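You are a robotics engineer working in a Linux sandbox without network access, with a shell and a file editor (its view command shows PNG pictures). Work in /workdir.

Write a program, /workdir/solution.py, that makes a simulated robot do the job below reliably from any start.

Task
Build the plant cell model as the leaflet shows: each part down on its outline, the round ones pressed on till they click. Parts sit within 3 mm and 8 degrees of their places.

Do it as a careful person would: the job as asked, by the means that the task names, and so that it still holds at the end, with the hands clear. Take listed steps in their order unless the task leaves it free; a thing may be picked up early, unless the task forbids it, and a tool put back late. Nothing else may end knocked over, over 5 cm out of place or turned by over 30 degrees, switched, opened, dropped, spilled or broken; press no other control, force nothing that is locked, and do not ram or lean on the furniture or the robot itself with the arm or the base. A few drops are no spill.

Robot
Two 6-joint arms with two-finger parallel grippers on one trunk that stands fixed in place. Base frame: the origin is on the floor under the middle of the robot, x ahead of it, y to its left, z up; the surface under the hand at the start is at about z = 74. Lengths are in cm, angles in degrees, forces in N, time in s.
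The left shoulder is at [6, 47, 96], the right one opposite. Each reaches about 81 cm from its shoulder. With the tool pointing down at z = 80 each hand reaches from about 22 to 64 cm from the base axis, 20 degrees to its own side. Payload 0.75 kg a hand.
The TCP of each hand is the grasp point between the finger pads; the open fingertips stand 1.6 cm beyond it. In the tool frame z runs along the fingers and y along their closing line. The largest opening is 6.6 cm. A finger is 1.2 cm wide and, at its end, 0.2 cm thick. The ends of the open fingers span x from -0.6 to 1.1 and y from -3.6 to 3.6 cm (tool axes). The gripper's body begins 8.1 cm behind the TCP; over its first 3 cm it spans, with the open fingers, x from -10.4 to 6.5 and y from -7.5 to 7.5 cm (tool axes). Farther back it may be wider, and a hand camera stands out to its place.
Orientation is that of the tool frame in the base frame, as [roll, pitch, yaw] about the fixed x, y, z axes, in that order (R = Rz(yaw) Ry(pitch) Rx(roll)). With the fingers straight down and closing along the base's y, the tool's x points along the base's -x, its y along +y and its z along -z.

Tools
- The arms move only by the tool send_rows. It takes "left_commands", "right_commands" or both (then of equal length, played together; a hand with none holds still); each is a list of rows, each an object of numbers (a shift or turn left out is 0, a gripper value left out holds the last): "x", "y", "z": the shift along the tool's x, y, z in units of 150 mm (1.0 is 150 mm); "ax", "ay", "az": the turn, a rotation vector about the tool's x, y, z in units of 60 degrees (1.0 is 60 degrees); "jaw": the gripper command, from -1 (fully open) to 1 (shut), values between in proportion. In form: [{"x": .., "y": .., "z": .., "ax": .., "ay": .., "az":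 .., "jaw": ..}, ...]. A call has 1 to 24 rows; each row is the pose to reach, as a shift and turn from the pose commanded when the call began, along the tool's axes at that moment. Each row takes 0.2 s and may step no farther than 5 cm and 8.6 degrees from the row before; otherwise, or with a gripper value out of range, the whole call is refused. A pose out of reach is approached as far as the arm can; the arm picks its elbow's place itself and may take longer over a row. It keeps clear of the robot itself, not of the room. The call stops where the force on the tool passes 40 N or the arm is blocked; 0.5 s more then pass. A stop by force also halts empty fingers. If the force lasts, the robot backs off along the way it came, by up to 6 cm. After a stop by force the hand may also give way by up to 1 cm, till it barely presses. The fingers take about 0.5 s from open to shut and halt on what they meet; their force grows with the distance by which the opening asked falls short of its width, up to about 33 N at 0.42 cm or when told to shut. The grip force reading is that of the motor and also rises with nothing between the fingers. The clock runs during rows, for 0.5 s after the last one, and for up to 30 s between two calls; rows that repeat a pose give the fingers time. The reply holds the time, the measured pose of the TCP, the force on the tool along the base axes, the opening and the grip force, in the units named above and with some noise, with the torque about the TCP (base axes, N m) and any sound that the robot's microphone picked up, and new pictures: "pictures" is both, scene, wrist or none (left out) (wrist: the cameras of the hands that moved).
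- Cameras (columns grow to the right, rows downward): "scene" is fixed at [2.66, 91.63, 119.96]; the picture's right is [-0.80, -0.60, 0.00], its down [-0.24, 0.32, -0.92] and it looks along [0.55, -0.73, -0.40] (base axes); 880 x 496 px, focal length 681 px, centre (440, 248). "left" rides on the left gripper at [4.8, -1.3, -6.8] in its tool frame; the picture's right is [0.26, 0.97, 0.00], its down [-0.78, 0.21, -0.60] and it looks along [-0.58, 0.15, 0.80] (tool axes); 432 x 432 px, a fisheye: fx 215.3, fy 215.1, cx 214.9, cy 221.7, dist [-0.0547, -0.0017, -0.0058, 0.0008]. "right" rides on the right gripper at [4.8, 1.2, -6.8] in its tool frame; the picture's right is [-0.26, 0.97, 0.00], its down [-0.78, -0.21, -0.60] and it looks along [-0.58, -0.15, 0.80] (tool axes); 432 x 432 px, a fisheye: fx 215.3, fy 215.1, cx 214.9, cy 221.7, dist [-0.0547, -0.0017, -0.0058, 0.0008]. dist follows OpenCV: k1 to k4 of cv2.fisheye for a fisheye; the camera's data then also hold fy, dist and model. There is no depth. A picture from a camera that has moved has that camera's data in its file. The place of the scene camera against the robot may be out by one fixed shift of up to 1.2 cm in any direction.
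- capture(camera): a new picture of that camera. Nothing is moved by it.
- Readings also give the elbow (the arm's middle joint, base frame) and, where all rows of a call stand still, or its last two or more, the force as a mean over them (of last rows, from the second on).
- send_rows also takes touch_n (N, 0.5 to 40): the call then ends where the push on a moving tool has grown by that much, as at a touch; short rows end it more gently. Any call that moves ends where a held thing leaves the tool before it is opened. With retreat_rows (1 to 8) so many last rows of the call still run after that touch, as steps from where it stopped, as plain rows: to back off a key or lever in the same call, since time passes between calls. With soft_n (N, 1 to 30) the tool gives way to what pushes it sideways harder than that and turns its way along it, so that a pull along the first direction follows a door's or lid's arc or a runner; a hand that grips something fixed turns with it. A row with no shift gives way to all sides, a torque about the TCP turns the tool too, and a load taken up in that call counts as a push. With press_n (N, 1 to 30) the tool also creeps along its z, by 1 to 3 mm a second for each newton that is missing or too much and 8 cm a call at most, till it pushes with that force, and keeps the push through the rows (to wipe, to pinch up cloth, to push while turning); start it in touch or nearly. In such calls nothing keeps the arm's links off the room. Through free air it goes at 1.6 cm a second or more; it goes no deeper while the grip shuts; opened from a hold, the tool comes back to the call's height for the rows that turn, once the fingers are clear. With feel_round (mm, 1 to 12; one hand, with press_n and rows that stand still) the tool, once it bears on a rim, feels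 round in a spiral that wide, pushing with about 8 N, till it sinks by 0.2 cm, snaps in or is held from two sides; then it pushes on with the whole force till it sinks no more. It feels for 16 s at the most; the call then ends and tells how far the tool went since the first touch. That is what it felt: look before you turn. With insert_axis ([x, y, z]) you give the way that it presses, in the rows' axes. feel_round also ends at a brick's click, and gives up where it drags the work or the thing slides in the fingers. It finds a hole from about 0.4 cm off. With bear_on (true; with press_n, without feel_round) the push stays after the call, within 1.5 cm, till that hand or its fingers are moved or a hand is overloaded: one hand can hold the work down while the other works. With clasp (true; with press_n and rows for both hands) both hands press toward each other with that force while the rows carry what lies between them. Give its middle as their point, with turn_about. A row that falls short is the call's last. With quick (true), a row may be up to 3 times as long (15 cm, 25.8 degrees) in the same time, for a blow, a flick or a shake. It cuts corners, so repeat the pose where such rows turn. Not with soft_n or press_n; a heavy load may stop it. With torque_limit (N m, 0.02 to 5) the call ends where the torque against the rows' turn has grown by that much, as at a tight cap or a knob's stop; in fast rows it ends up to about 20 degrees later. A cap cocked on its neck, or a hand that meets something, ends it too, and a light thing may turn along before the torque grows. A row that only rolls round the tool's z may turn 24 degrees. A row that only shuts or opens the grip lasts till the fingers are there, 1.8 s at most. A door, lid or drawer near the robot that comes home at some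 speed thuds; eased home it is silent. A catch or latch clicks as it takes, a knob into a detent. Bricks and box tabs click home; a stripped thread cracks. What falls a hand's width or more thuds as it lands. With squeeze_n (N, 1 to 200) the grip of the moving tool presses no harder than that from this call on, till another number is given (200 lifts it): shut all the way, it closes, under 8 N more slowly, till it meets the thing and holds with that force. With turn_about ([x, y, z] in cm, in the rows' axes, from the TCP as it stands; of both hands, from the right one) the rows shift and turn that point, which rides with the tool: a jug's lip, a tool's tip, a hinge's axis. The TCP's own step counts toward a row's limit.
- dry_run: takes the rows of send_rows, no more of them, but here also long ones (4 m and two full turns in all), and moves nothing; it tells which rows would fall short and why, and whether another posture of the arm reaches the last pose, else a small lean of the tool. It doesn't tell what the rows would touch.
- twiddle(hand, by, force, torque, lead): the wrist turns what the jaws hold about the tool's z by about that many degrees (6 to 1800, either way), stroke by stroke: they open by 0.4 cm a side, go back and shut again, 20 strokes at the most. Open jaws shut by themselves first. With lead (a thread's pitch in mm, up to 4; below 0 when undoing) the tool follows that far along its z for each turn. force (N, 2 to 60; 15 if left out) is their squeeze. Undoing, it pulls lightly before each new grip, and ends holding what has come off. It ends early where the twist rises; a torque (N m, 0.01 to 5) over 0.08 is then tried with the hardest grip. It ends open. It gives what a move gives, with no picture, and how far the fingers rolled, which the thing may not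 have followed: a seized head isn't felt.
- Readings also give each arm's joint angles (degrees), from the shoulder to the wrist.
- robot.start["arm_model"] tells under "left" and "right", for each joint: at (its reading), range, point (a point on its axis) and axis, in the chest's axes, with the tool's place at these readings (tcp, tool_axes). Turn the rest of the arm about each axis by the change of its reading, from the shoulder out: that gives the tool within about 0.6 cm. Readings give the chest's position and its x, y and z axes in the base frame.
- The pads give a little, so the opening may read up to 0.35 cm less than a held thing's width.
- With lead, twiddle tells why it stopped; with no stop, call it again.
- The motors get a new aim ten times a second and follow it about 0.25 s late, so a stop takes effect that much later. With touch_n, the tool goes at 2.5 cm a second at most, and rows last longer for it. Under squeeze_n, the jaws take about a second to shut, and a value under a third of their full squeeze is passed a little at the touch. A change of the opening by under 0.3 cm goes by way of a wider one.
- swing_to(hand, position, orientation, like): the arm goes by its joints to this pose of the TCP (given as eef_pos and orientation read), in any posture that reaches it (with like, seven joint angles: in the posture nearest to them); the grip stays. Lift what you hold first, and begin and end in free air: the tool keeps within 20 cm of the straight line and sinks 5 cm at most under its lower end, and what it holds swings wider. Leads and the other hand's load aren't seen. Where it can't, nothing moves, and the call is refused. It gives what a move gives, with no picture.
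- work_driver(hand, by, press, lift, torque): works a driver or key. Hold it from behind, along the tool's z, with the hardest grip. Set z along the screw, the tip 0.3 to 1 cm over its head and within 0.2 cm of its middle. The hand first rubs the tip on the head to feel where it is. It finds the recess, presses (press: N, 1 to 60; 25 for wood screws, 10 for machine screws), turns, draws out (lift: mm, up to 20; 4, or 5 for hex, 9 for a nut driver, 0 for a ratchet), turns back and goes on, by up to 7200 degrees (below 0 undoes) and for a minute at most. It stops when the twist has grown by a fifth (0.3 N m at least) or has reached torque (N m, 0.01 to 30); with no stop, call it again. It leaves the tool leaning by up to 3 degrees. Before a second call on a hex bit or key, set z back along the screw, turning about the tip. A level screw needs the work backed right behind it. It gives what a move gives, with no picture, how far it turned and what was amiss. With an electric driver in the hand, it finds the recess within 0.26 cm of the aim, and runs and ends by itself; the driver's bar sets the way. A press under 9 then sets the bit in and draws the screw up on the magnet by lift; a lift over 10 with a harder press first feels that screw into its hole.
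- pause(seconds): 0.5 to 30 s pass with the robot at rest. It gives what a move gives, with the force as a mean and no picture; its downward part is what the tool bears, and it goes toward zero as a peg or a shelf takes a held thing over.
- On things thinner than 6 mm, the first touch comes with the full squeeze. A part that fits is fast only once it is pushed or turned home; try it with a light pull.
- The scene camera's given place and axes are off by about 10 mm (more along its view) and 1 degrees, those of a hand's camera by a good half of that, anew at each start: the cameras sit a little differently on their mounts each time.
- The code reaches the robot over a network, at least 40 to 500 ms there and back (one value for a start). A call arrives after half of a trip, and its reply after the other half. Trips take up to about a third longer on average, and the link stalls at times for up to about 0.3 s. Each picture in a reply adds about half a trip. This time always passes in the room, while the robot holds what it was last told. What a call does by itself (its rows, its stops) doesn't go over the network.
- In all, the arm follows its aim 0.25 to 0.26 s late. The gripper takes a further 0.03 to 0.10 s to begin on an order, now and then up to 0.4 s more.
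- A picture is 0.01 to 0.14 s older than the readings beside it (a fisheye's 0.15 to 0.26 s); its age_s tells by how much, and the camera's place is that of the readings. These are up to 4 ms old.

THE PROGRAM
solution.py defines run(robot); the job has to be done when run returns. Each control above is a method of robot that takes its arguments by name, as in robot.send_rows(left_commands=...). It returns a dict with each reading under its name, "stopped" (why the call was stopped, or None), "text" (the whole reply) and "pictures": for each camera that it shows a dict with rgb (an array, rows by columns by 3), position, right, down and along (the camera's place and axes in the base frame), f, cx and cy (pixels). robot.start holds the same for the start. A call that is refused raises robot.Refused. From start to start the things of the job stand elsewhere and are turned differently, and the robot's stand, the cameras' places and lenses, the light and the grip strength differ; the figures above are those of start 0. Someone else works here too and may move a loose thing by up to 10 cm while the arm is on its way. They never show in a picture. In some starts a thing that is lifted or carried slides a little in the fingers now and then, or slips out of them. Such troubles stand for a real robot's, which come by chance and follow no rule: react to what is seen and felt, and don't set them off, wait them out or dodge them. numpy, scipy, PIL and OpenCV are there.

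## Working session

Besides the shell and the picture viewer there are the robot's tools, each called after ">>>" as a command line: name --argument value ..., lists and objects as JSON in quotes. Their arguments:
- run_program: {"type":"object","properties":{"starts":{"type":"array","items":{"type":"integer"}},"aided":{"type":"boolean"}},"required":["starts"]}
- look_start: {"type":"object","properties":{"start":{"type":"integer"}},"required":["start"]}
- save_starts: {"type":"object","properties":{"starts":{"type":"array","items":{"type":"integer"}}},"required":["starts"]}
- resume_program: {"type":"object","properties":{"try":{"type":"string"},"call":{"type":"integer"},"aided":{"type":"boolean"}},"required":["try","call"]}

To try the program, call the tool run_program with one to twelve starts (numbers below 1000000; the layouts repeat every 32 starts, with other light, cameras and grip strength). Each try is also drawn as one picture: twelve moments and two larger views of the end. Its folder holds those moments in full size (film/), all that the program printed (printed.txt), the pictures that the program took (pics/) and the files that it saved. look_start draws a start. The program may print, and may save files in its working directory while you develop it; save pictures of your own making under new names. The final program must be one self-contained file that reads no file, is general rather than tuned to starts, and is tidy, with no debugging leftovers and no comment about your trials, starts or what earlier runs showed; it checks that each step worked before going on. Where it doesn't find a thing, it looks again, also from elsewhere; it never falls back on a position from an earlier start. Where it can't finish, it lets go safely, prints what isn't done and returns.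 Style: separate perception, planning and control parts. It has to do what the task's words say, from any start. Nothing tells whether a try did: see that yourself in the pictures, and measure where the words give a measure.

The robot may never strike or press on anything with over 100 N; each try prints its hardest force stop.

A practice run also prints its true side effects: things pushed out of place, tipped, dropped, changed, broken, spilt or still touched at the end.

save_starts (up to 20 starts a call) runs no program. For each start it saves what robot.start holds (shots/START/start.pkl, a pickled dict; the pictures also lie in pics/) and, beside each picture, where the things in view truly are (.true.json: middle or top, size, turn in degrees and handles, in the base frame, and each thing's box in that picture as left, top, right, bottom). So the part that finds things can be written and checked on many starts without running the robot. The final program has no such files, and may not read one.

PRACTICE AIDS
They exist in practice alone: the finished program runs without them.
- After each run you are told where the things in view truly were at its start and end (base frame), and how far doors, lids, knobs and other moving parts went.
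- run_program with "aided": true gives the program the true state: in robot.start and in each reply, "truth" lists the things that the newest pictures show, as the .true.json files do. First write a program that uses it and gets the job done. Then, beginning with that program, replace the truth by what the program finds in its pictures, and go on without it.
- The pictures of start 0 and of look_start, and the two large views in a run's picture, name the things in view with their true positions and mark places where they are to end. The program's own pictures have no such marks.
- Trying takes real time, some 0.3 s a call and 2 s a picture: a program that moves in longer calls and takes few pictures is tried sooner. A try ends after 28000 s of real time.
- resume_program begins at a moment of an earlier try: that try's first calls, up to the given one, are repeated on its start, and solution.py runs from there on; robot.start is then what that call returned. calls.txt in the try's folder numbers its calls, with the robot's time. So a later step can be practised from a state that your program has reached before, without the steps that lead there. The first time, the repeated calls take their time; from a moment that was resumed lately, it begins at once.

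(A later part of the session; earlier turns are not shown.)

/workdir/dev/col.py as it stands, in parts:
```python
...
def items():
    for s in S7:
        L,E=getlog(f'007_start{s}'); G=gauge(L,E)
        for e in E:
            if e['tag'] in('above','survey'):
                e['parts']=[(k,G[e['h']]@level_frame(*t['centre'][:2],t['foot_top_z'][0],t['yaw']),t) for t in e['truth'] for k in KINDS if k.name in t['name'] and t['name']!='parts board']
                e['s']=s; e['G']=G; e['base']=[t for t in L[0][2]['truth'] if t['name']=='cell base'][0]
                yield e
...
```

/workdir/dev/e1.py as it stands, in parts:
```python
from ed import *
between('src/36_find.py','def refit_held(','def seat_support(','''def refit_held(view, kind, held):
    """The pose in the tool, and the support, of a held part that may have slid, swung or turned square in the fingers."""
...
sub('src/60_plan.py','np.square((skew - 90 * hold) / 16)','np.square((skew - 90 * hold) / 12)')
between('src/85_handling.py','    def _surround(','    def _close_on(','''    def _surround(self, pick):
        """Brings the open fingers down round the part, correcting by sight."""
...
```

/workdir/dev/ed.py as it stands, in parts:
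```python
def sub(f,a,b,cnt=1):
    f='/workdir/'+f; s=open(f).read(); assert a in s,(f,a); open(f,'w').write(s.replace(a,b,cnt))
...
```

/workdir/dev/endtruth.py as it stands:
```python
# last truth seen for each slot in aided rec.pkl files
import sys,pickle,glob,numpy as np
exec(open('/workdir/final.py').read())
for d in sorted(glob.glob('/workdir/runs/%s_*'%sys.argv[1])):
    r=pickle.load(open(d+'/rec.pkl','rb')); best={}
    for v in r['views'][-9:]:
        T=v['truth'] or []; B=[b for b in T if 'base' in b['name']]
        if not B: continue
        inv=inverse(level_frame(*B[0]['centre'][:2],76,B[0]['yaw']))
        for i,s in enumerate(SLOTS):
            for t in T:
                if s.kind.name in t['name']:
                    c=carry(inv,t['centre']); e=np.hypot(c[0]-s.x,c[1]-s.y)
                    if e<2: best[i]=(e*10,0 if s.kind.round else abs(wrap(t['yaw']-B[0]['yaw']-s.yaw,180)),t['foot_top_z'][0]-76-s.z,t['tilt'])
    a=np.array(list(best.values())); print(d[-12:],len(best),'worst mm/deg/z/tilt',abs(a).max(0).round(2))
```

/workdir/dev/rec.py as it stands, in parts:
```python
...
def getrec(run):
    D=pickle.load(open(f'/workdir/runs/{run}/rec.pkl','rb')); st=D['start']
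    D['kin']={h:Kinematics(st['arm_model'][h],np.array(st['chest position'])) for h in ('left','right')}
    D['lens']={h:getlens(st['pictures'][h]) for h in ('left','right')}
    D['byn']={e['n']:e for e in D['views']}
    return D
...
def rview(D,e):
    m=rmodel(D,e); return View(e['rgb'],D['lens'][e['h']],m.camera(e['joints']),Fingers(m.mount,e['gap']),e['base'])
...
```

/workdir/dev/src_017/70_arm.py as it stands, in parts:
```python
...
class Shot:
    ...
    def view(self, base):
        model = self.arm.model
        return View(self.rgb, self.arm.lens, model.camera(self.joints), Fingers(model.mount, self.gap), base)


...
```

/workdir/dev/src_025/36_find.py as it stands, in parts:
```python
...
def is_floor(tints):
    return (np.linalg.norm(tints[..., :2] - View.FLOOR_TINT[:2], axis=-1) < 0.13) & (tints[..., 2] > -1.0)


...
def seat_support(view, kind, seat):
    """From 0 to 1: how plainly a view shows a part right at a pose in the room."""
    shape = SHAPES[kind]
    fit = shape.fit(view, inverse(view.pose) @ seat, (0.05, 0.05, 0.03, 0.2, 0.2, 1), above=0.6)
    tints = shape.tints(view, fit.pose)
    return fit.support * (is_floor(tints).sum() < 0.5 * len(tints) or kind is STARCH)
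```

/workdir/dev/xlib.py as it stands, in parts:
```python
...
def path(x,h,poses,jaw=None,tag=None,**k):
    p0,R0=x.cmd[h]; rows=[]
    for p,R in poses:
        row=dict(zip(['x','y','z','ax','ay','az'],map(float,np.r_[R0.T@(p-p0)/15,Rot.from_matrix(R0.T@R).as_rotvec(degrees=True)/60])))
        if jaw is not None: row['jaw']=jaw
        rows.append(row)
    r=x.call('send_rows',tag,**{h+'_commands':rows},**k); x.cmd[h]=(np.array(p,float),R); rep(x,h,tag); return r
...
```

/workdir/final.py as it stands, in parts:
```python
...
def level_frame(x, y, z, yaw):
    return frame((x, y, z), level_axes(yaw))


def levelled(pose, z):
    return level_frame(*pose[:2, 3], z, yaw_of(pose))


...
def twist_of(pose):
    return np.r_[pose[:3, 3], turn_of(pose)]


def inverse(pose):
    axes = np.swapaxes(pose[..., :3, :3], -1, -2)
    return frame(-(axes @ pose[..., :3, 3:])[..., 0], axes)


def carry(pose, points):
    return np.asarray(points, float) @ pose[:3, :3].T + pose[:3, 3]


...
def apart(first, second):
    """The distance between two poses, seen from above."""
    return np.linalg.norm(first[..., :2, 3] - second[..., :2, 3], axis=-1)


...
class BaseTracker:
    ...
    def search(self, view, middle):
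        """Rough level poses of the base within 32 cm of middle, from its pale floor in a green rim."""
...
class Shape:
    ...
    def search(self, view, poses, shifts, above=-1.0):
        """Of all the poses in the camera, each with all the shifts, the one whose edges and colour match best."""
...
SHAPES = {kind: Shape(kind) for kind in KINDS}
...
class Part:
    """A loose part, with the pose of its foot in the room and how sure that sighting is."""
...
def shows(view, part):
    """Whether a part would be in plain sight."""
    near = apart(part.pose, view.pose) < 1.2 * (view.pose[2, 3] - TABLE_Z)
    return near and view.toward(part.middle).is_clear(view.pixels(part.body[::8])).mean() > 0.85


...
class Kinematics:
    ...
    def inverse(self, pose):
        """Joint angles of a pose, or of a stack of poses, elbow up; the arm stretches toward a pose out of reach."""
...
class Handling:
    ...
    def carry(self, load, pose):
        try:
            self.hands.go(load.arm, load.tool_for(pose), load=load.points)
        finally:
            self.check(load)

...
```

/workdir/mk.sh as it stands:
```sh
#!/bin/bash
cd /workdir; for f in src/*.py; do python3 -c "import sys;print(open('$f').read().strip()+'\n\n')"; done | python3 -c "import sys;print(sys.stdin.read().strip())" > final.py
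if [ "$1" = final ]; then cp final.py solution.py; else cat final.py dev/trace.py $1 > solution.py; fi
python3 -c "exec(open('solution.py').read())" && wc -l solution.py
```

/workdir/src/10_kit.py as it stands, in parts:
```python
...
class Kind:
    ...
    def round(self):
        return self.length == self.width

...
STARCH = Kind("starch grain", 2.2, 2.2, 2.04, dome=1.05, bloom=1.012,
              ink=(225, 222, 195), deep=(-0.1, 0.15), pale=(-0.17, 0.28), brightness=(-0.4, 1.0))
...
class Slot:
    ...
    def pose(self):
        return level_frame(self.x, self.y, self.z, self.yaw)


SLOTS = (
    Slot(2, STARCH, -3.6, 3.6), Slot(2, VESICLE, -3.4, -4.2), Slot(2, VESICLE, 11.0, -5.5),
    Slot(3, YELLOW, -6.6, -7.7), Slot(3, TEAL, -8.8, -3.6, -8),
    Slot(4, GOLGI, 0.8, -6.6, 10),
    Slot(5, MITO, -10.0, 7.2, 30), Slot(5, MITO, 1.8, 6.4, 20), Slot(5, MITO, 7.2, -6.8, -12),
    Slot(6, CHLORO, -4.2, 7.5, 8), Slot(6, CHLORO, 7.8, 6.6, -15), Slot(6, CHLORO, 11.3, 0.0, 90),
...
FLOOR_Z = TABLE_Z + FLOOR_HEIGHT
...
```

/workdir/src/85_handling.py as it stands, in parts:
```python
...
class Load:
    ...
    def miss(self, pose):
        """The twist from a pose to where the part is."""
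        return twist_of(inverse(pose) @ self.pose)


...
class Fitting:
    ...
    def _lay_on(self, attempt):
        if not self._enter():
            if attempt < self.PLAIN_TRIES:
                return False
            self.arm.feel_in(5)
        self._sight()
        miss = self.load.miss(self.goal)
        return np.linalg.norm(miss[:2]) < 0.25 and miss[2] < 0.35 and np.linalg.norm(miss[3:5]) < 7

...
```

```bash
cd /workdir && python3 - <<'E'
import re,glob,collections,numpy as np
rows=[]
for f in sorted(glob.glob('/workdir/runs/01[78]_*/log.txt')+glob.glob('/workdir/runs/02[1256]_*/log.txt')):
    last=seat=force=None
    for l in open(f):
        m=re.search(r'sight \[(.*?)\]',l)
        if m: last=np.array(m.group(1).split(),float)
        m=re.search(r'lower 0 \[(.*?)\] (\[.*\])',l)
        if m: force=m.group(2)
        m=re.search(r'seat ([\d.]+)',l)
        if m: seat=float(m.group(1))
        m=re.search(r'  OK (\d+) TRUE.*slot\[\s*([-\d.]+)\s+([-\d.]+)\s*\]',l)
        if m and m.group(1)=='14': rows.append((f.split('/')[-2],last[:2],np.array([float(m.group(2)),float(m.group(3))]),seat,force))
for r in sorted(rows,key=lambda r:-np.hypot(*r[2]))[:16]: print(*r)
E
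```

```text
017_start32 [0.   0.17] [-0.01  0.28] 0.93 [-1.7, -4.8, -0.8]
026_start148 [0.01 0.11] [-0.01  0.24] 0.96 [-3.0, -6.2, -0.5]
018_start78 [-0.05  0.19] [0.   0.24] 0.99 [1.6, 1.1, -0.4]
022_start114 [-0.01 -0.09] [-0.1  0.2] 0.91 [0.7, 0.3, 0.5]
025_start116 [ 0.06 -0.16] [ 0.03 -0.22] 0.97 [5.6, 5.3, -0.9]
017_start39 [-0.01 -0.1 ] [0.  0.2] 0.95 [3.0, 2.1, 1.5]
025_start134 [-0.03  0.24] [-0.    0.17] 0.95 [5.3, 5.3, 1.1]
026_start162 [ 0.02 -0.15] [-0.   -0.17] 0.99 [5.1, 11.0, -1.8]
018_start72 [ 0.01 -0.09] [-0.08 -0.14] 0.97 [-6.1, -8.1, 2.3]
021_start53 [-0.09 -0.06] [-0.    0.16] 0.95 [-1.5, -0.8, -1.3]
026_start146 [0.02 0.03] [-0.    0.16] 0.88 [-7.5, -9.9, -0.7]
017_start47 [0.02 0.05] [0.1  0.12] 0.98 [-3.3, -2.4, -1.0]
021_start52 [0.02 0.09] [0.   0.14] 0.92 [-2.4, -3.9, 0.3]
018_start70 [-0.02 -0.03] [ 0.01 -0.13] 0.93 [-4.2, -4.5, -1.3]
021_start51 [-0.02 -0.11] [-0.09  0.09] 0.88 [0.6, 0.5, 0.6]
018_start74 [0.03 0.12] [-0.    0.12] 0.82 [-1.5, -2.2, 3.9]
```

```bash
cd /workdir/dev && cat load.py rec.py | head -80; cat ../src/32_base.py | sed -n 1,140p
```

```text
import glob,pickle,time,json,os,sys
for _f in sorted(glob.glob('/workdir/src/*.py')): exec(compile(open(_f).read(),_f,'exec'))
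np.set_printoptions(precision=2,suppress=True,linewidth=200)
def cam_pose(p):
    u,_,vt=np.linalg.svd(np.array([p['right'],p['down'],p['along']],float).T); return frame(p['position'],u@vt)
_L={}
def getlens(p):
    k=(p['f'],p['cx'],p['cy'])
    if k not in _L: _L[k]=Lens(p)
    return _L[k]
def save(n,im): cv2.imwrite('/workdir/v/'+n+'.png',np.ascontiguousarray(np.clip(im,0,255).astype(np.uint8)[...,::-1]))
def grid(ims,cols):
    ims=list(ims)
    while len(ims)%cols: ims.append(np.zeros_like(ims[0]))
    return np.vstack([np.hstack(ims[i:i+cols]) for i in range(0,len(ims),cols)])
def big(rgb,s=2): return cv2.resize(np.clip(rgb,0,255).astype(np.uint8),None,fx=s,fy=s,interpolation=cv2.INTER_CUBIC)
def dots(im,uv,s=2,col=(0,0,255),r=1):
    for u in np.reshape(uv,(-1,2)):
        if np.isfinite(u).all() and abs(u).max()<2000: cv2.circle(im,tuple(np.int32(((u+.5)*s-.5)*16)),int(r*16),col,-1,cv2.LINE_AA,4)
from show import *
def getrec(run):
    D=pickle.load(open(f'/workdir/runs/{run}/rec.pkl','rb')); st=D['start']
    D['kin']={h:Kinematics(st['arm_model'][h],np.array(st['chest position'])) for h in ('left','right')}
    D['lens']={h:getlens(st['pictures'][h]) for h in ('left','right')}
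    D['byn']={e['n']:e for e in D['views']}
    return D
def rmodel(D,e):
    m=ArmModel(D['kin'][e['h']],e['given']); m.values=e['values']; return m
def rview(D,e):
    m=rmodel(D,e); return View(e['rgb'],D['lens'][e['h']],m.camera(e['joints']),Fingers(m.mount,e['gap']),e['base'])
def rpic(D,e,s=2,box=(60,60,372,372),g=.8,notes=True):
    v=rview(D,e); o=np.array(box[:2])
    im=big((e['rgb'][box[1]:box[3],box[0]:box[2]]/255.)**g*255,s)
    for n in e['notes'] if notes else ():
        if n[0] in('standing','held'):
            k=K[n[1]]; pose=inverse(v.pose)@n[3] if n[0]=='standing' else inverse(v.fingers.mount)@n[3]
            dots(im,v.lens.pixels(carry(pose,SHAPES[k].edges(pose)[0]))-o,s,(0,255,255),.7)
        if n[0]=='base':
            dots(im,v.lens.pixels(carry(n[1],TR.outline[::2]))-o,s,(255,0,255),.5)
    cv2.putText(im,f"{e['n']} {e['by'][0]}",(2,12),0,.45,(0,0,255),1); return im
TR=BaseTracker()
if __name__=='__main__':
    D=getrec(sys.argv[1]); ns=[int(a) for a in sys.argv[4:]]; cols=int(sys.argv[2]); s=float(sys.argv[3])
    box=tuple(map(int,os.environ.get('BOX','60,60,372,372').split(',')))
    es=[min(D['views'],key=lambda e:abs(e['n']-n)) for n in ns]
    save('r',grid([rpic(D,e,s,box,notes=not os.environ.get('RAW')) for e in es],cols))
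# ======================================================================
# Perception: the cell base
# ======================================================================

class BaseTracker:
    """Finds the cell base's pose in a camera from its rim, its printed outlines and the parts that sit on it."""

    OUTER, INNER_TOP, INNER_FOOT = range(3)

    def __init__(self):
        points, tangents, inks, owners = [], [], [], []
        for number, slot in enumerate(SLOTS):
            if slot.z == 0:
                kind = slot.kind
                ring, along = oval(kind.length / 2 + 0.018, kind.width / 2 + 0.02, kind.power,
                                   int(6 * (kind.length + kind.width)))
                points.append(carry(slot.pose, ring))
                tangents.append(along @ slot.pose[:3, :3].T)
                inks += [self._ink_filter(kind.ink)] * len(ring)
                owners += [number] * len(ring)
        self.outline, self.outline_tangents = np.vstack(points), np.vstack(tangents)
        self.inks, self.owners = np.array(inks, np.float32), np.array(owners)
        self.outer = octagon(*BASE_HALF, BASE_CORNER)
        self.inner = octagon(BASE_HALF[0] - RIM_WIDTH, BASE_HALF[1] - RIM_WIDTH, BASE_CORNER - 0.586 * RIM_WIDTH)
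        rim = []
        for edge, corners, z in ((self.OUTER, self.outer, RIM_HEIGHT), (self.INNER_TOP, self.inner, RIM_HEIGHT),
                                 (self.INNER_FOOT, self.inner, 0)):
            for a, b in zip(corners, np.roll(corners, -1, 0)):
                count = int(np.linalg.norm(b - a) * 1.5)
                rim += [[*(a + (b - a) * k / (count + 1)), z, *unit(b - a), 0, edge] for k in range(1, count + 1)]
        rim = np.array(rim)
        self.rim, self.rim_tangents, self.rim_edges = rim[:, :3], rim[:, 3:6], rim[:, 6]
        self.rim_outward = np.cross(self.rim_tangents, (0, 0, 1))

    @staticmethod
    def _ink_filter(ink):
        contrast = np.log(np.array(ink) + 8) - np.log(FLOOR_COLOUR + 8)
        weights = contrast - 0.84 * contrast.mean()
        return weights / (weights @ contrast)

    def _outline_edges(self, view, pose, reach, placed):
        eye = inverse(pose)[:3, 3]
        sharp = eye[2] / np.square(self.outline - eye).sum(1) * view.lens.focal[0] > 4.5
        pixels, normals = edge_normals(view.lens, pose, self.outline, self.outline_tangents)
        use = sharp & ~np.isin(self.owners, [SLOTS.index(slot) for slot in placed]) & view.is_clear(pixels)
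        if not use.any():
            return Edges(self.outline[use], normals[use], pixels[use], np.zeros(0))
        pixels, normals, side = pixels[use], normals[use], 9
        offsets = np.arange(-reach - 5, reach + 5.1, 0.5)
        values = profiles(view.log, pixels, normals, offsets)
        ink = gaussian_filter1d(np.einsum("nsc,nc->ns", values, self.inks[use]), 1.5, axis=1)
        rise, fall = (ink[:, side:-side] - other for other in (ink[:, :-2 * side], ink[:, 2 * side:]))
        index, rows = np.minimum(rise, fall).argmax(1), np.arange(len(pixels))
        flanks = np.minimum(values[rows, index], values[rows, index + 2 * side])
        seen = (np.minimum(rise, fall)[rows, index] > 0.2) & (flanks[:, 1] > np.log(60))
        found = pixels + (offsets[side] + 0.5 * peak_near(rise + fall, index))[:, None] * normals
        return Edges(self.outline[use], normals, found, 1.0 * seen)

    def _rim_edges(self, view, pose, reach):
        eye = inverse(pose)[:3, 3]
        within = ((eye - self.rim) * self.rim_outward).sum(1) < 0
        pixels, normals = edge_normals(view.lens, pose, self.rim, self.rim_tangents)
        outward = view.lens.pixels(carry(pose, self.rim + 0.01 * self.rim_outward)) - pixels
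        normals *= np.sign((outward * normals).sum(1))[:, None]
        use = np.where(self.rim_edges == self.INNER_TOP, ~within, within) & view.is_clear(pixels)
        if not use.any():
            return Edges(self.rim[use], normals[use], pixels[use], np.zeros(0))
        pixels, normals, side = pixels[use], normals[use], 7
        outer = (self.rim_edges[use] == self.OUTER)[:, None]
        offsets = np.arange(-reach - 5, reach + 5.1, 0.5)
        values = profiles(view.rgb, pixels, normals, offsets)
        step = gaussian_filter1d(np.where(outer, values[..., 0] - 0.8 * values[..., 1], -values[..., 0]), 2, 1, 1)
        before, after = np.roll(values, side, 1), np.roll(values, -side, 1)
        green, other = np.where(outer[..., None], before, after), np.where(outer[..., None], after, before)
        warmth = other[..., 0] / (other[..., 1] + 1)
        fits = ((green[..., 1] > 1.05 * green[..., 0]) & (green[..., 1] > 1.25 * green[..., 2]) & (other[..., 0] > 60)
                & np.where(outer, warmth > 1.12, (abs(warmth - 1) < 0.13) & (other[..., 0] > 1.5 * green[..., 0])))
        index = (step * fits)[:, side:-side].argmax(1) + side
        seen = (step * fits)[np.arange(len(index)), index] > 1.5
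        found = pixels + (offsets[0] + 0.5 * peak_near(step, index))[:, None] * normals
        return Edges(self.rim[use], normals, found, 0.5 * seen)

    @staticmethod
    def _part_edges(view, pose, reach, slot):
        edges = SHAPES[slot.kind].measure(view, pose @ slot.pose, reach, above=0.6)
        share = np.clip(8 / np.linalg.norm((pose @ slot.pose)[:3, 3]), 0.25, 1) ** 2
        step = 1 if share > 0.5 else 2 if share > 0.2 else 4
        return Edges(carry(slot.pose, edges.points[::step]), edges.normals[::step], edges.found[::step],
                     0.4 * edges.weights[::step])

    def fit(self, view, guess, placed, rough=False):
        """Refines a guess of the base's pose in the camera; placed lists the slots that hold their parts."""
        pose = guess
        for reach in (30, 20, 12, 7, 4, 3, 2) if rough else (10, 6, 4, 3, 2):
            groups = [self._rim_edges(view, pose, reach)]
            groups += [self._outline_edges(view, pose, min(reach, 7), placed)] if reach <= 10 else []
            groups += [self._part_edges(view, pose, reach, slot) for slot in placed if reach <= 4]
            pose, hits = fit_edges(view.lens, pose, Edges.join(groups), max(reach, 3) / 3.5, guess, (2, 2, 1, 4, 4, 8))
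        return Fit(pose, int(hits.sum()), len(hits))

    def search(self, view, middle):
        """Rough level poses of the base within 32 cm of middle, from its pale floor in a green rim."""
        scale, half = 2.0, 52.0
        top, seen = view.from_above(view.rgb, level_grid(middle, half, FLOOR_Z, scale))
        red, green, blue = np.moveaxis(top + 1, -1, 0)
        pale = seen & (abs(red / green - 1) < 0.12) & (blue / green > 0.5) & (blue / green < 0.8) & (green > 90)
        rim = seen & (green > 1.2 * red) & (green > 1.3 * blue)
        other = seen & ~pale & ~rim
        best = (-np.inf,)
        for yaw in range(0, 180, 5):
            masks = []
            for corners in (self.inner, self.outer * 1.03, self.outer * 1.15):
                masks.append(np.zeros((85, 85), np.float32))
                polygon = corners @ turn((0, 0, yaw))[:2, :2].T * scale + 42
                cv2.fillConvexPoly(masks[-1], np.round(polygon * 16).astype(np.int32), 1.0, shift=4)
            floor, wall, outside = masks[0], masks[1] - masks[0], masks[2] - masks[1]
            score = sum(cv2.matchTemplate(mask.astype(np.float32), gain, cv2.TM_CCORR) for mask, gain in
                        ((pale, floor - wall - 2 * outside), (rim, 3 * wall), (other, -0.5 * floor - wall)))
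            _, value, _, place = cv2.minMaxLoc(score)
            best = max(best, (value, yaw, place))
        x, y = np.asarray(middle[:2]) + (np.array(best[2]) + 42) / scale - half
        return [level_frame(x, y, FLOOR_Z, best[1] + flip) for flip in (0, 180)]

    def discover(self, view, placed):
        """The base's fit wherever a view shows it plainly enough to tell which way round it lies, or None."""
        guesses = inverse(view.pose) @ self.search(view, view.base[:3, 3])
        worse, fit = sorted((self.fit(view, guess, placed, True) for guess in guesses), key=lambda fit: fit.hits)
        return fit if fit.support > 0.55 and fit.hits > max(worse.hits + 25, 80) else None

    def locate(self, view, placed):
        """The base's fit in a view: near where it was, or else wherever the view shows it; None if it doesn't."""
        for rough in (False, True):
            fit = self.fit(view, inverse(view.pose) @ view.base, placed, rough)
            if fit.support > 0.62 and fit.hits > 60:
                return self.fit(view, fit.pose, placed)
        return self.discover(view, placed)
```

```bash
cd /workdir/dev && cat > seatoff.py <<'E'
from rec import *
from multiprocessing import Pool
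def one(run):
    D=getrec(run); out=[]
    for e in D['views']:
        if e['by'][0]!='_verify' or not e['truth']: continue
        slot=SLOTS[e['placed'][-1]]
        if slot.kind.round: continue
        b=[n for n in e['notes'] if n[0]=='base']
        B=[t for t in e['truth'] if 'base' in t['name']]
        if not b or not B: continue
        v=rview(D,e); seat=b[0][1]@slot.pose
        fit=SHAPES[slot.kind].fit(v,seat,(0.05,0.05,0.03,0.2,0.2,1),above=0.6)
        fit2=SHAPES[slot.kind].fit(v,fit.pose,(0.1,0.1,0.02,0.2,0.2,2),above=0.6)
        inv=inverse(level_frame(*B[0]['centre'][:2],76,B[0]['yaw'])@slot.pose)
        c=min([carry(inv,t['centre'])[:2] for t in e['truth'] if slot.kind.name in t['name']],key=np.linalg.norm)
        out.append((run,SLOTS.index(slot),c,twist_of(inverse(seat)@fit.pose)[:2],twist_of(inverse(seat)@fit2.pose)[:2],fit.support))
    return out
if __name__=='__main__':
    runs=[os.path.basename(os.path.dirname(f)) for f in sorted(glob.glob('/workdir/runs/02[256]_*/rec.pkl'))]
    rows=sum(Pool(4).map(one,runs),[])
    for s in sorted({r[1] for r in rows}):
        R=[r for r in rows if r[1]==s and np.linalg.norm(r[2])<1]
        print(s,len(R),'true sd',np.std([r[2] for r in R],0),'err1',np.std([r[3]-r[2] for r in R],0),'err2',np.std([r[4]-r[2] for r in R],0))
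    for r in rows:
        if r[1]==14: print(r[0],r[2],r[3],r[4],round(r[5],2))
E
python3 seatoff.py
```

```text
3 19 true sd [0.06 0.06] err1 [0.06 0.05] err2 [0.06 0.05]
4 19 true sd [0.05 0.05] err1 [0.05 0.05] err2 [0.05 0.05]
5 19 true sd [0.05 0.06] err1 [0.05 0.03] err2 [0.05 0.03]
6 19 true sd [0.06 0.05] err1 [0.06 0.04] err2 [0.06 0.04]
7 19 true sd [0.04 0.04] err1 [0.03 0.04] err2 [0.03 0.04]
8 19 true sd [0.05 0.07] err1 [0.05 0.07] err2 [0.05 0.06]
9 19 true sd [0.06 0.05] err1 [0.06 0.04] err2 [0.06 0.04]
10 19 true sd [0.05 0.06] err1 [0.05 0.06] err2 [0.05 0.06]
11 19 true sd [0.08 0.05] err1 [0.08 0.04] err2 [0.08 0.04]
14 19 true sd [0.06 0.12] err1 [0.06 0.07] err2 [0.06 0.07]
022_start112 [-0.09 -0.07] [ 0.01 -0.02] [ 0.   -0.02] 0.96
022_start113 [0.01 0.09] [0.   0.03] [-0.    0.03] 0.96
022_start114 [-0.1  0.2] [-0.01  0.11] [-0.02  0.12] 0.93
022_start115 [-0.   -0.11] [ 0.01 -0.04] [ 0.01 -0.04] 0.95
025_start114 [0.1  0.06] [0.05 0.1 ] [0.05 0.1 ] 0.92
025_start116 [ 0.03 -0.22] [ 0.05 -0.12] [ 0.06 -0.12] 0.97
025_start134 [-0.    0.17] [-0.04  0.26] [-0.04  0.26] 0.95
026_start140 [-0.    0.11] [-0.04  0.08] [-0.04  0.08] 0.95
026_start141 [ 0.1  -0.06] [ 0.04 -0.02] [ 0.04 -0.02] 0.96
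026_start142 [-0.1   0.05] [0.02 0.12] [0.01 0.12] 0.97
026_start144 [-0.09 -0.07] [-0.   -0.02] [-0.   -0.02] 0.97
026_start145 [-0.1  -0.01] [0.01 0.01] [0.01 0.01] 0.88
026_start146 [-0.    0.16] [-0.    0.08] [-0.    0.08] 0.88
026_start147 [0.01 0.09] [0.01 0.02] [0.01 0.02] 0.94
026_start148 [-0.01  0.24] [0.   0.13] [0.   0.13] 0.96
026_start149 [-0.    0.11] [-0.01  0.04] [-0.01  0.04] 0.92
026_start160 [-0.    0.12] [0.01 0.02] [0.01 0.02] 0.95
026_start161 [-0.1   0.05] [0.01 0.03] [0.01 0.03] 0.99
026_start162 [-0.   -0.17] [-0.01 -0.13] [-0.01 -0.13] 0.99
```

```bash
cd /workdir && python3 - <<'E'
import re,glob,collections,numpy as np
rows=collections.defaultdict(list)
for f in sorted(glob.glob('/workdir/runs/01[78]_*/log.txt')+glob.glob('/workdir/runs/02[012456]_*/log.txt')):
    last=None
    for l in open(f):
        m=re.search(r'sight \[(.*?)\]',l)
        if m: last=np.array(m.group(1).split(),float)
        m=re.search(r'  OK (\d+)',l)
        if m and int(m.group(1)) in (3,4,5,6,7,8,9,10,11,14): rows[int(m.group(1))].append(np.hypot(*last[:2]))
for k,v in sorted(rows.items()):
    v=np.array(v); print(k,len(v),np.percentile(v,[50,90]).round(2),np.sort(v)[-5:].round(2),(v>0.15).sum(),(v>.13).sum())
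E
```

```text
3 73 [0.04 0.07] [0.07 0.08 0.09 0.1  0.1 ] 0 0
4 73 [0.04 0.06] [0.08 0.08 0.08 0.13 0.24] 1 2
5 73 [0.05 0.1 ] [0.1  0.1  0.1  0.11 0.16] 1 1
6 73 [0.04 0.08] [0.09 0.11 0.13 0.14 0.14] 0 2
7 73 [0.04 0.1 ] [0.15 0.15 0.15 0.21 0.23] 3 6
8 71 [0.04 0.07] [0.08 0.14 0.15 0.19 0.22] 2 4
9 70 [0.03 0.08] [0.09 0.11 0.14 0.15 0.2 ] 1 3
10 70 [0.03 0.08] [0.09 0.09 0.11 0.13 0.19] 1 2
11 70 [0.04 0.05] [0.06 0.06 0.07 0.07 0.08] 0 0
14 70 [0.07 0.15] [0.17 0.17 0.17 0.2  0.24] 8 11
```

```bash
cd /workdir/dev && cat > seatoff2.py <<'E'
from rec import *
from multiprocessing import Pool
def one(run):
    D=getrec(run); out=[]
    for e in D['views']:
        if not any(b in('inspect','_verify') for b in e['by'][:2]): continue
        b=[n for n in e['notes'] if n[0]=='base']
        if not b: continue
        v=rview(D,e); base=v.pose@b[0][1]; v.base=levelled(base,FLOOR_Z)
        for i in e['placed']:
            slot=SLOTS[i]
            if not shows(v,Part(slot.kind,base@slot.pose)): continue
            seat=b[0][1]@slot.pose
            fit=SHAPES[slot.kind].fit(v,seat,(0.05,0.05,0.03,0.2,0.2,1),above=0.6)
            out.append((run,i,np.linalg.norm(twist_of(inverse(seat)@fit.pose)[:2]),fit.support,e['n']))
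    return out
if __name__=='__main__':
    runs=[os.path.basename(os.path.dirname(f)) for f in sorted(glob.glob('/workdir/runs/02[2456]_*/rec.pkl'))]
    rows=sum(Pool(4).map(one,runs),[])
    for s in range(15):
        a=np.array([r[2] for r in rows if r[1]==s and r[3]>0.35]); print(s,len(a),np.percentile(a,[50,90,99]).round(2),a.max().round(2))
    print([(r[0][-7:],r[1],round(r[2],2),round(r[3],2),r[4]) for r in rows if r[2]>0.22 and r[3]>.35])
E
time python3 seatoff2.py
```

```text
0 237 [0.02 0.04 0.07] 0.11
1 227 [0.02 0.03 0.05] 0.06
2 147 [0.02 0.03 0.06] 0.07
3 134 [0.03 0.07 0.08] 0.09
4 144 [0.03 0.05 0.06] 0.07
5 139 [0.05 0.08 0.1 ] 0.12
6 118 [0.03 0.06 0.07] 0.07
7 121 [0.02 0.05 0.06] 0.07
8 147 [0.03 0.06 0.07] 0.07
9 90 [0.03 0.05 0.06] 0.07
10 117 [0.02 0.05 0.08] 0.09
11 97 [0.03 0.04 0.07] 0.1
12 63 [0.02 0.04 0.05] 0.05
13 69 [0.02 0.04 0.05] 0.05
14 96 [0.05 0.13 0.23] 0.26
[('tart134', 14, np.float64(0.26), np.float64(0.95), 567), ('tart134', 14, np.float64(0.22), np.float64(0.96), 571)]
real	0m24.716s
user	0m43.482s
sys	0m3.902s
```

```bash
cd /workdir/dev && python3 - <<'E'
from ed import *
sub('src/85_handling.py','''        return np.linalg.norm(miss[:2]) < 0.25 and miss[2] < 0.35 and np.linalg.norm(miss[3:5]) < 7''','''        return np.linalg.norm(miss[:2]) < 0.15 + 0.02 * attempt and miss[2] < 0.35 and np.linalg.norm(miss[3:5]) < 7''')
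sub('src/36_find.py','''    return fit.support * (is_floor(tints).sum() < 0.5 * len(tints) or kind is STARCH)''','''    there = is_floor(tints).sum() < 0.5 * len(tints) or kind is STARCH
    return fit.support * (there and apart(view.pose @ fit.pose, seat) < 0.25)''')
E
cd .. ; python3 - <<'E'
import re,glob,collections,numpy as np
cnt=collections.Counter()
for f in sorted(glob.glob('/workdir/runs/01[2-8]_*/log.txt')+glob.glob('/workdir/runs/02[012456]_*/log.txt')):
    take=None;out=[];first=False
    for l in open(f):
        m=re.search(r'TAKE (\w+).*gap [\d.]+/?([\d.]*)',l)
        if m: take=m.groups(); first=True
        if 'lower' in l: first=False
        m=re.search(r'inhand \[(.*?)\] ([\d.]+)',l)
        if m and first:
            a=np.array(m.group(1).split(),float)
            if np.linalg.norm(a[:3])>.3: out.append(f"{take[0][:6]}/{take[1]} {a[0]:.2f},{a[2]:.2f} {a[4]:.0f}")
        if 'slipped out' in l: out.append('OUT '+take[0][:6])
    if out: print(f.split('/')[-2],out)
E
cat runs/026_*/log.txt | grep TAKE | awk '{k=$4; h=$(NF-2); split(h,a,"/"); c[k" "a[2]]++} END{for(x in c) print x, c[x]}' | sort | tr '\n' ';'
```

```text
013_start3 ['yellow/ -0.42,-0.16 5']
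013_start4 ['vesicl/ -0.05,-0.33 2']
013_start7 ['yellow/ 0.07,-0.44 -2']
014_start14 ['chloro/ 0.00,-0.31 -0']
014_start15 ['starch/ 0.09,-0.52 10', 'mitoch/ -0.14,-0.52 2']
014_start8 ['vesicl/ 0.31,-0.03 -15', 'teal/ -0.54,-0.01 -7']
015_start38 ['vesicl/0.38 0.20,-0.18 -4', 'vacuol/0.8 0.02,-0.54 -1']
015_start40 ['vesicl/0.38 0.37,-0.24 -14']
015_start44 ['vesicl/0.58 -0.06,-0.35 1']
016_start67 ['OUT starch', 'OUT vesicl', 'OUT vesicl', 'OUT yellow', 'OUT teal', 'OUT golgi', 'OUT mitoch', 'OUT mitoch', 'OUT chloro', 'OUT nucleu', 'OUT nucleo', 'OUT vacuol']
016_start68 ['OUT starch', 'OUT vesicl', 'OUT vesicl', 'OUT yellow', 'OUT teal', 'OUT golgi', 'OUT mitoch', 'OUT chloro', 'OUT chloro', 'OUT nucleu', 'OUT nucleo', 'OUT vacuol']
016_start69 ['OUT starch', 'OUT vesicl', 'OUT vesicl', 'OUT yellow', 'OUT teal', 'OUT golgi', 'OUT mitoch', 'OUT mitoch', 'OUT chloro', 'OUT chloro', 'OUT chloro', 'OUT nucleu', 'OUT nucleo']
016_start71 ['OUT starch', 'OUT vesicl', 'OUT vesicl', 'OUT yellow', 'OUT teal', 'OUT golgi', 'OUT mitoch', 'OUT chloro', 'OUT chloro', 'OUT chloro', 'OUT nucleu', 'OUT nucleo', 'OUT vacuol']
017_start45 ['chloro/0.62 0.00,-0.16 -0', 'chloro/0.62 -0.00,-0.30 -0']
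020_start16 ['vesicl/0.38 0.30,-0.03 -16']
020_start21 ['mitoch/0.62 -0.39,-0.68 -11']
021_start48 ['starch/0.38 0.04,-0.30 -5']
021_start51 ['golgi/0.62 0.12,-0.50 -9', 'nucleu/0.8 0.04,-0.85 1']
021_start52 ['nucleu/0.8 0.07,-0.53 -1', 'vacuol/0.8 -0.00,-0.35 -0']
024_start129 ['mitoch/0.62 0.21,-0.47 -3', 'mitoch/0.62 0.26,-0.61 8']
024_start130 ['OUT mitoch']
024_start132 ['chloro/0.62 -0.88,-0.52 9', 'chloro/0.62 0.64,0.41 -4']
024_start134 ['mitoch/0.62 0.25,-0.45 -9']
024_start135 ['OUT vacuol']
chloroplast 0.62 48;golgi 0.62 13;mitochondrion 0.62 39;mitochondrion 1.2 3;nucleolus 0.38 17;nucleus 0.8 17;starch 0.38 15;teal 0.62 13;vacuole 0.8 11;vacuole 1.35 2;vesicle 0.38 29;vesicle 0.58 2;yellow 0.62 13;
```

```bash
cd /workdir && ./mk.sh && python3 dev/lint.py | head -2
```

```text
2541 solution.py
lines 2454 over120: []
no docstring: []
```

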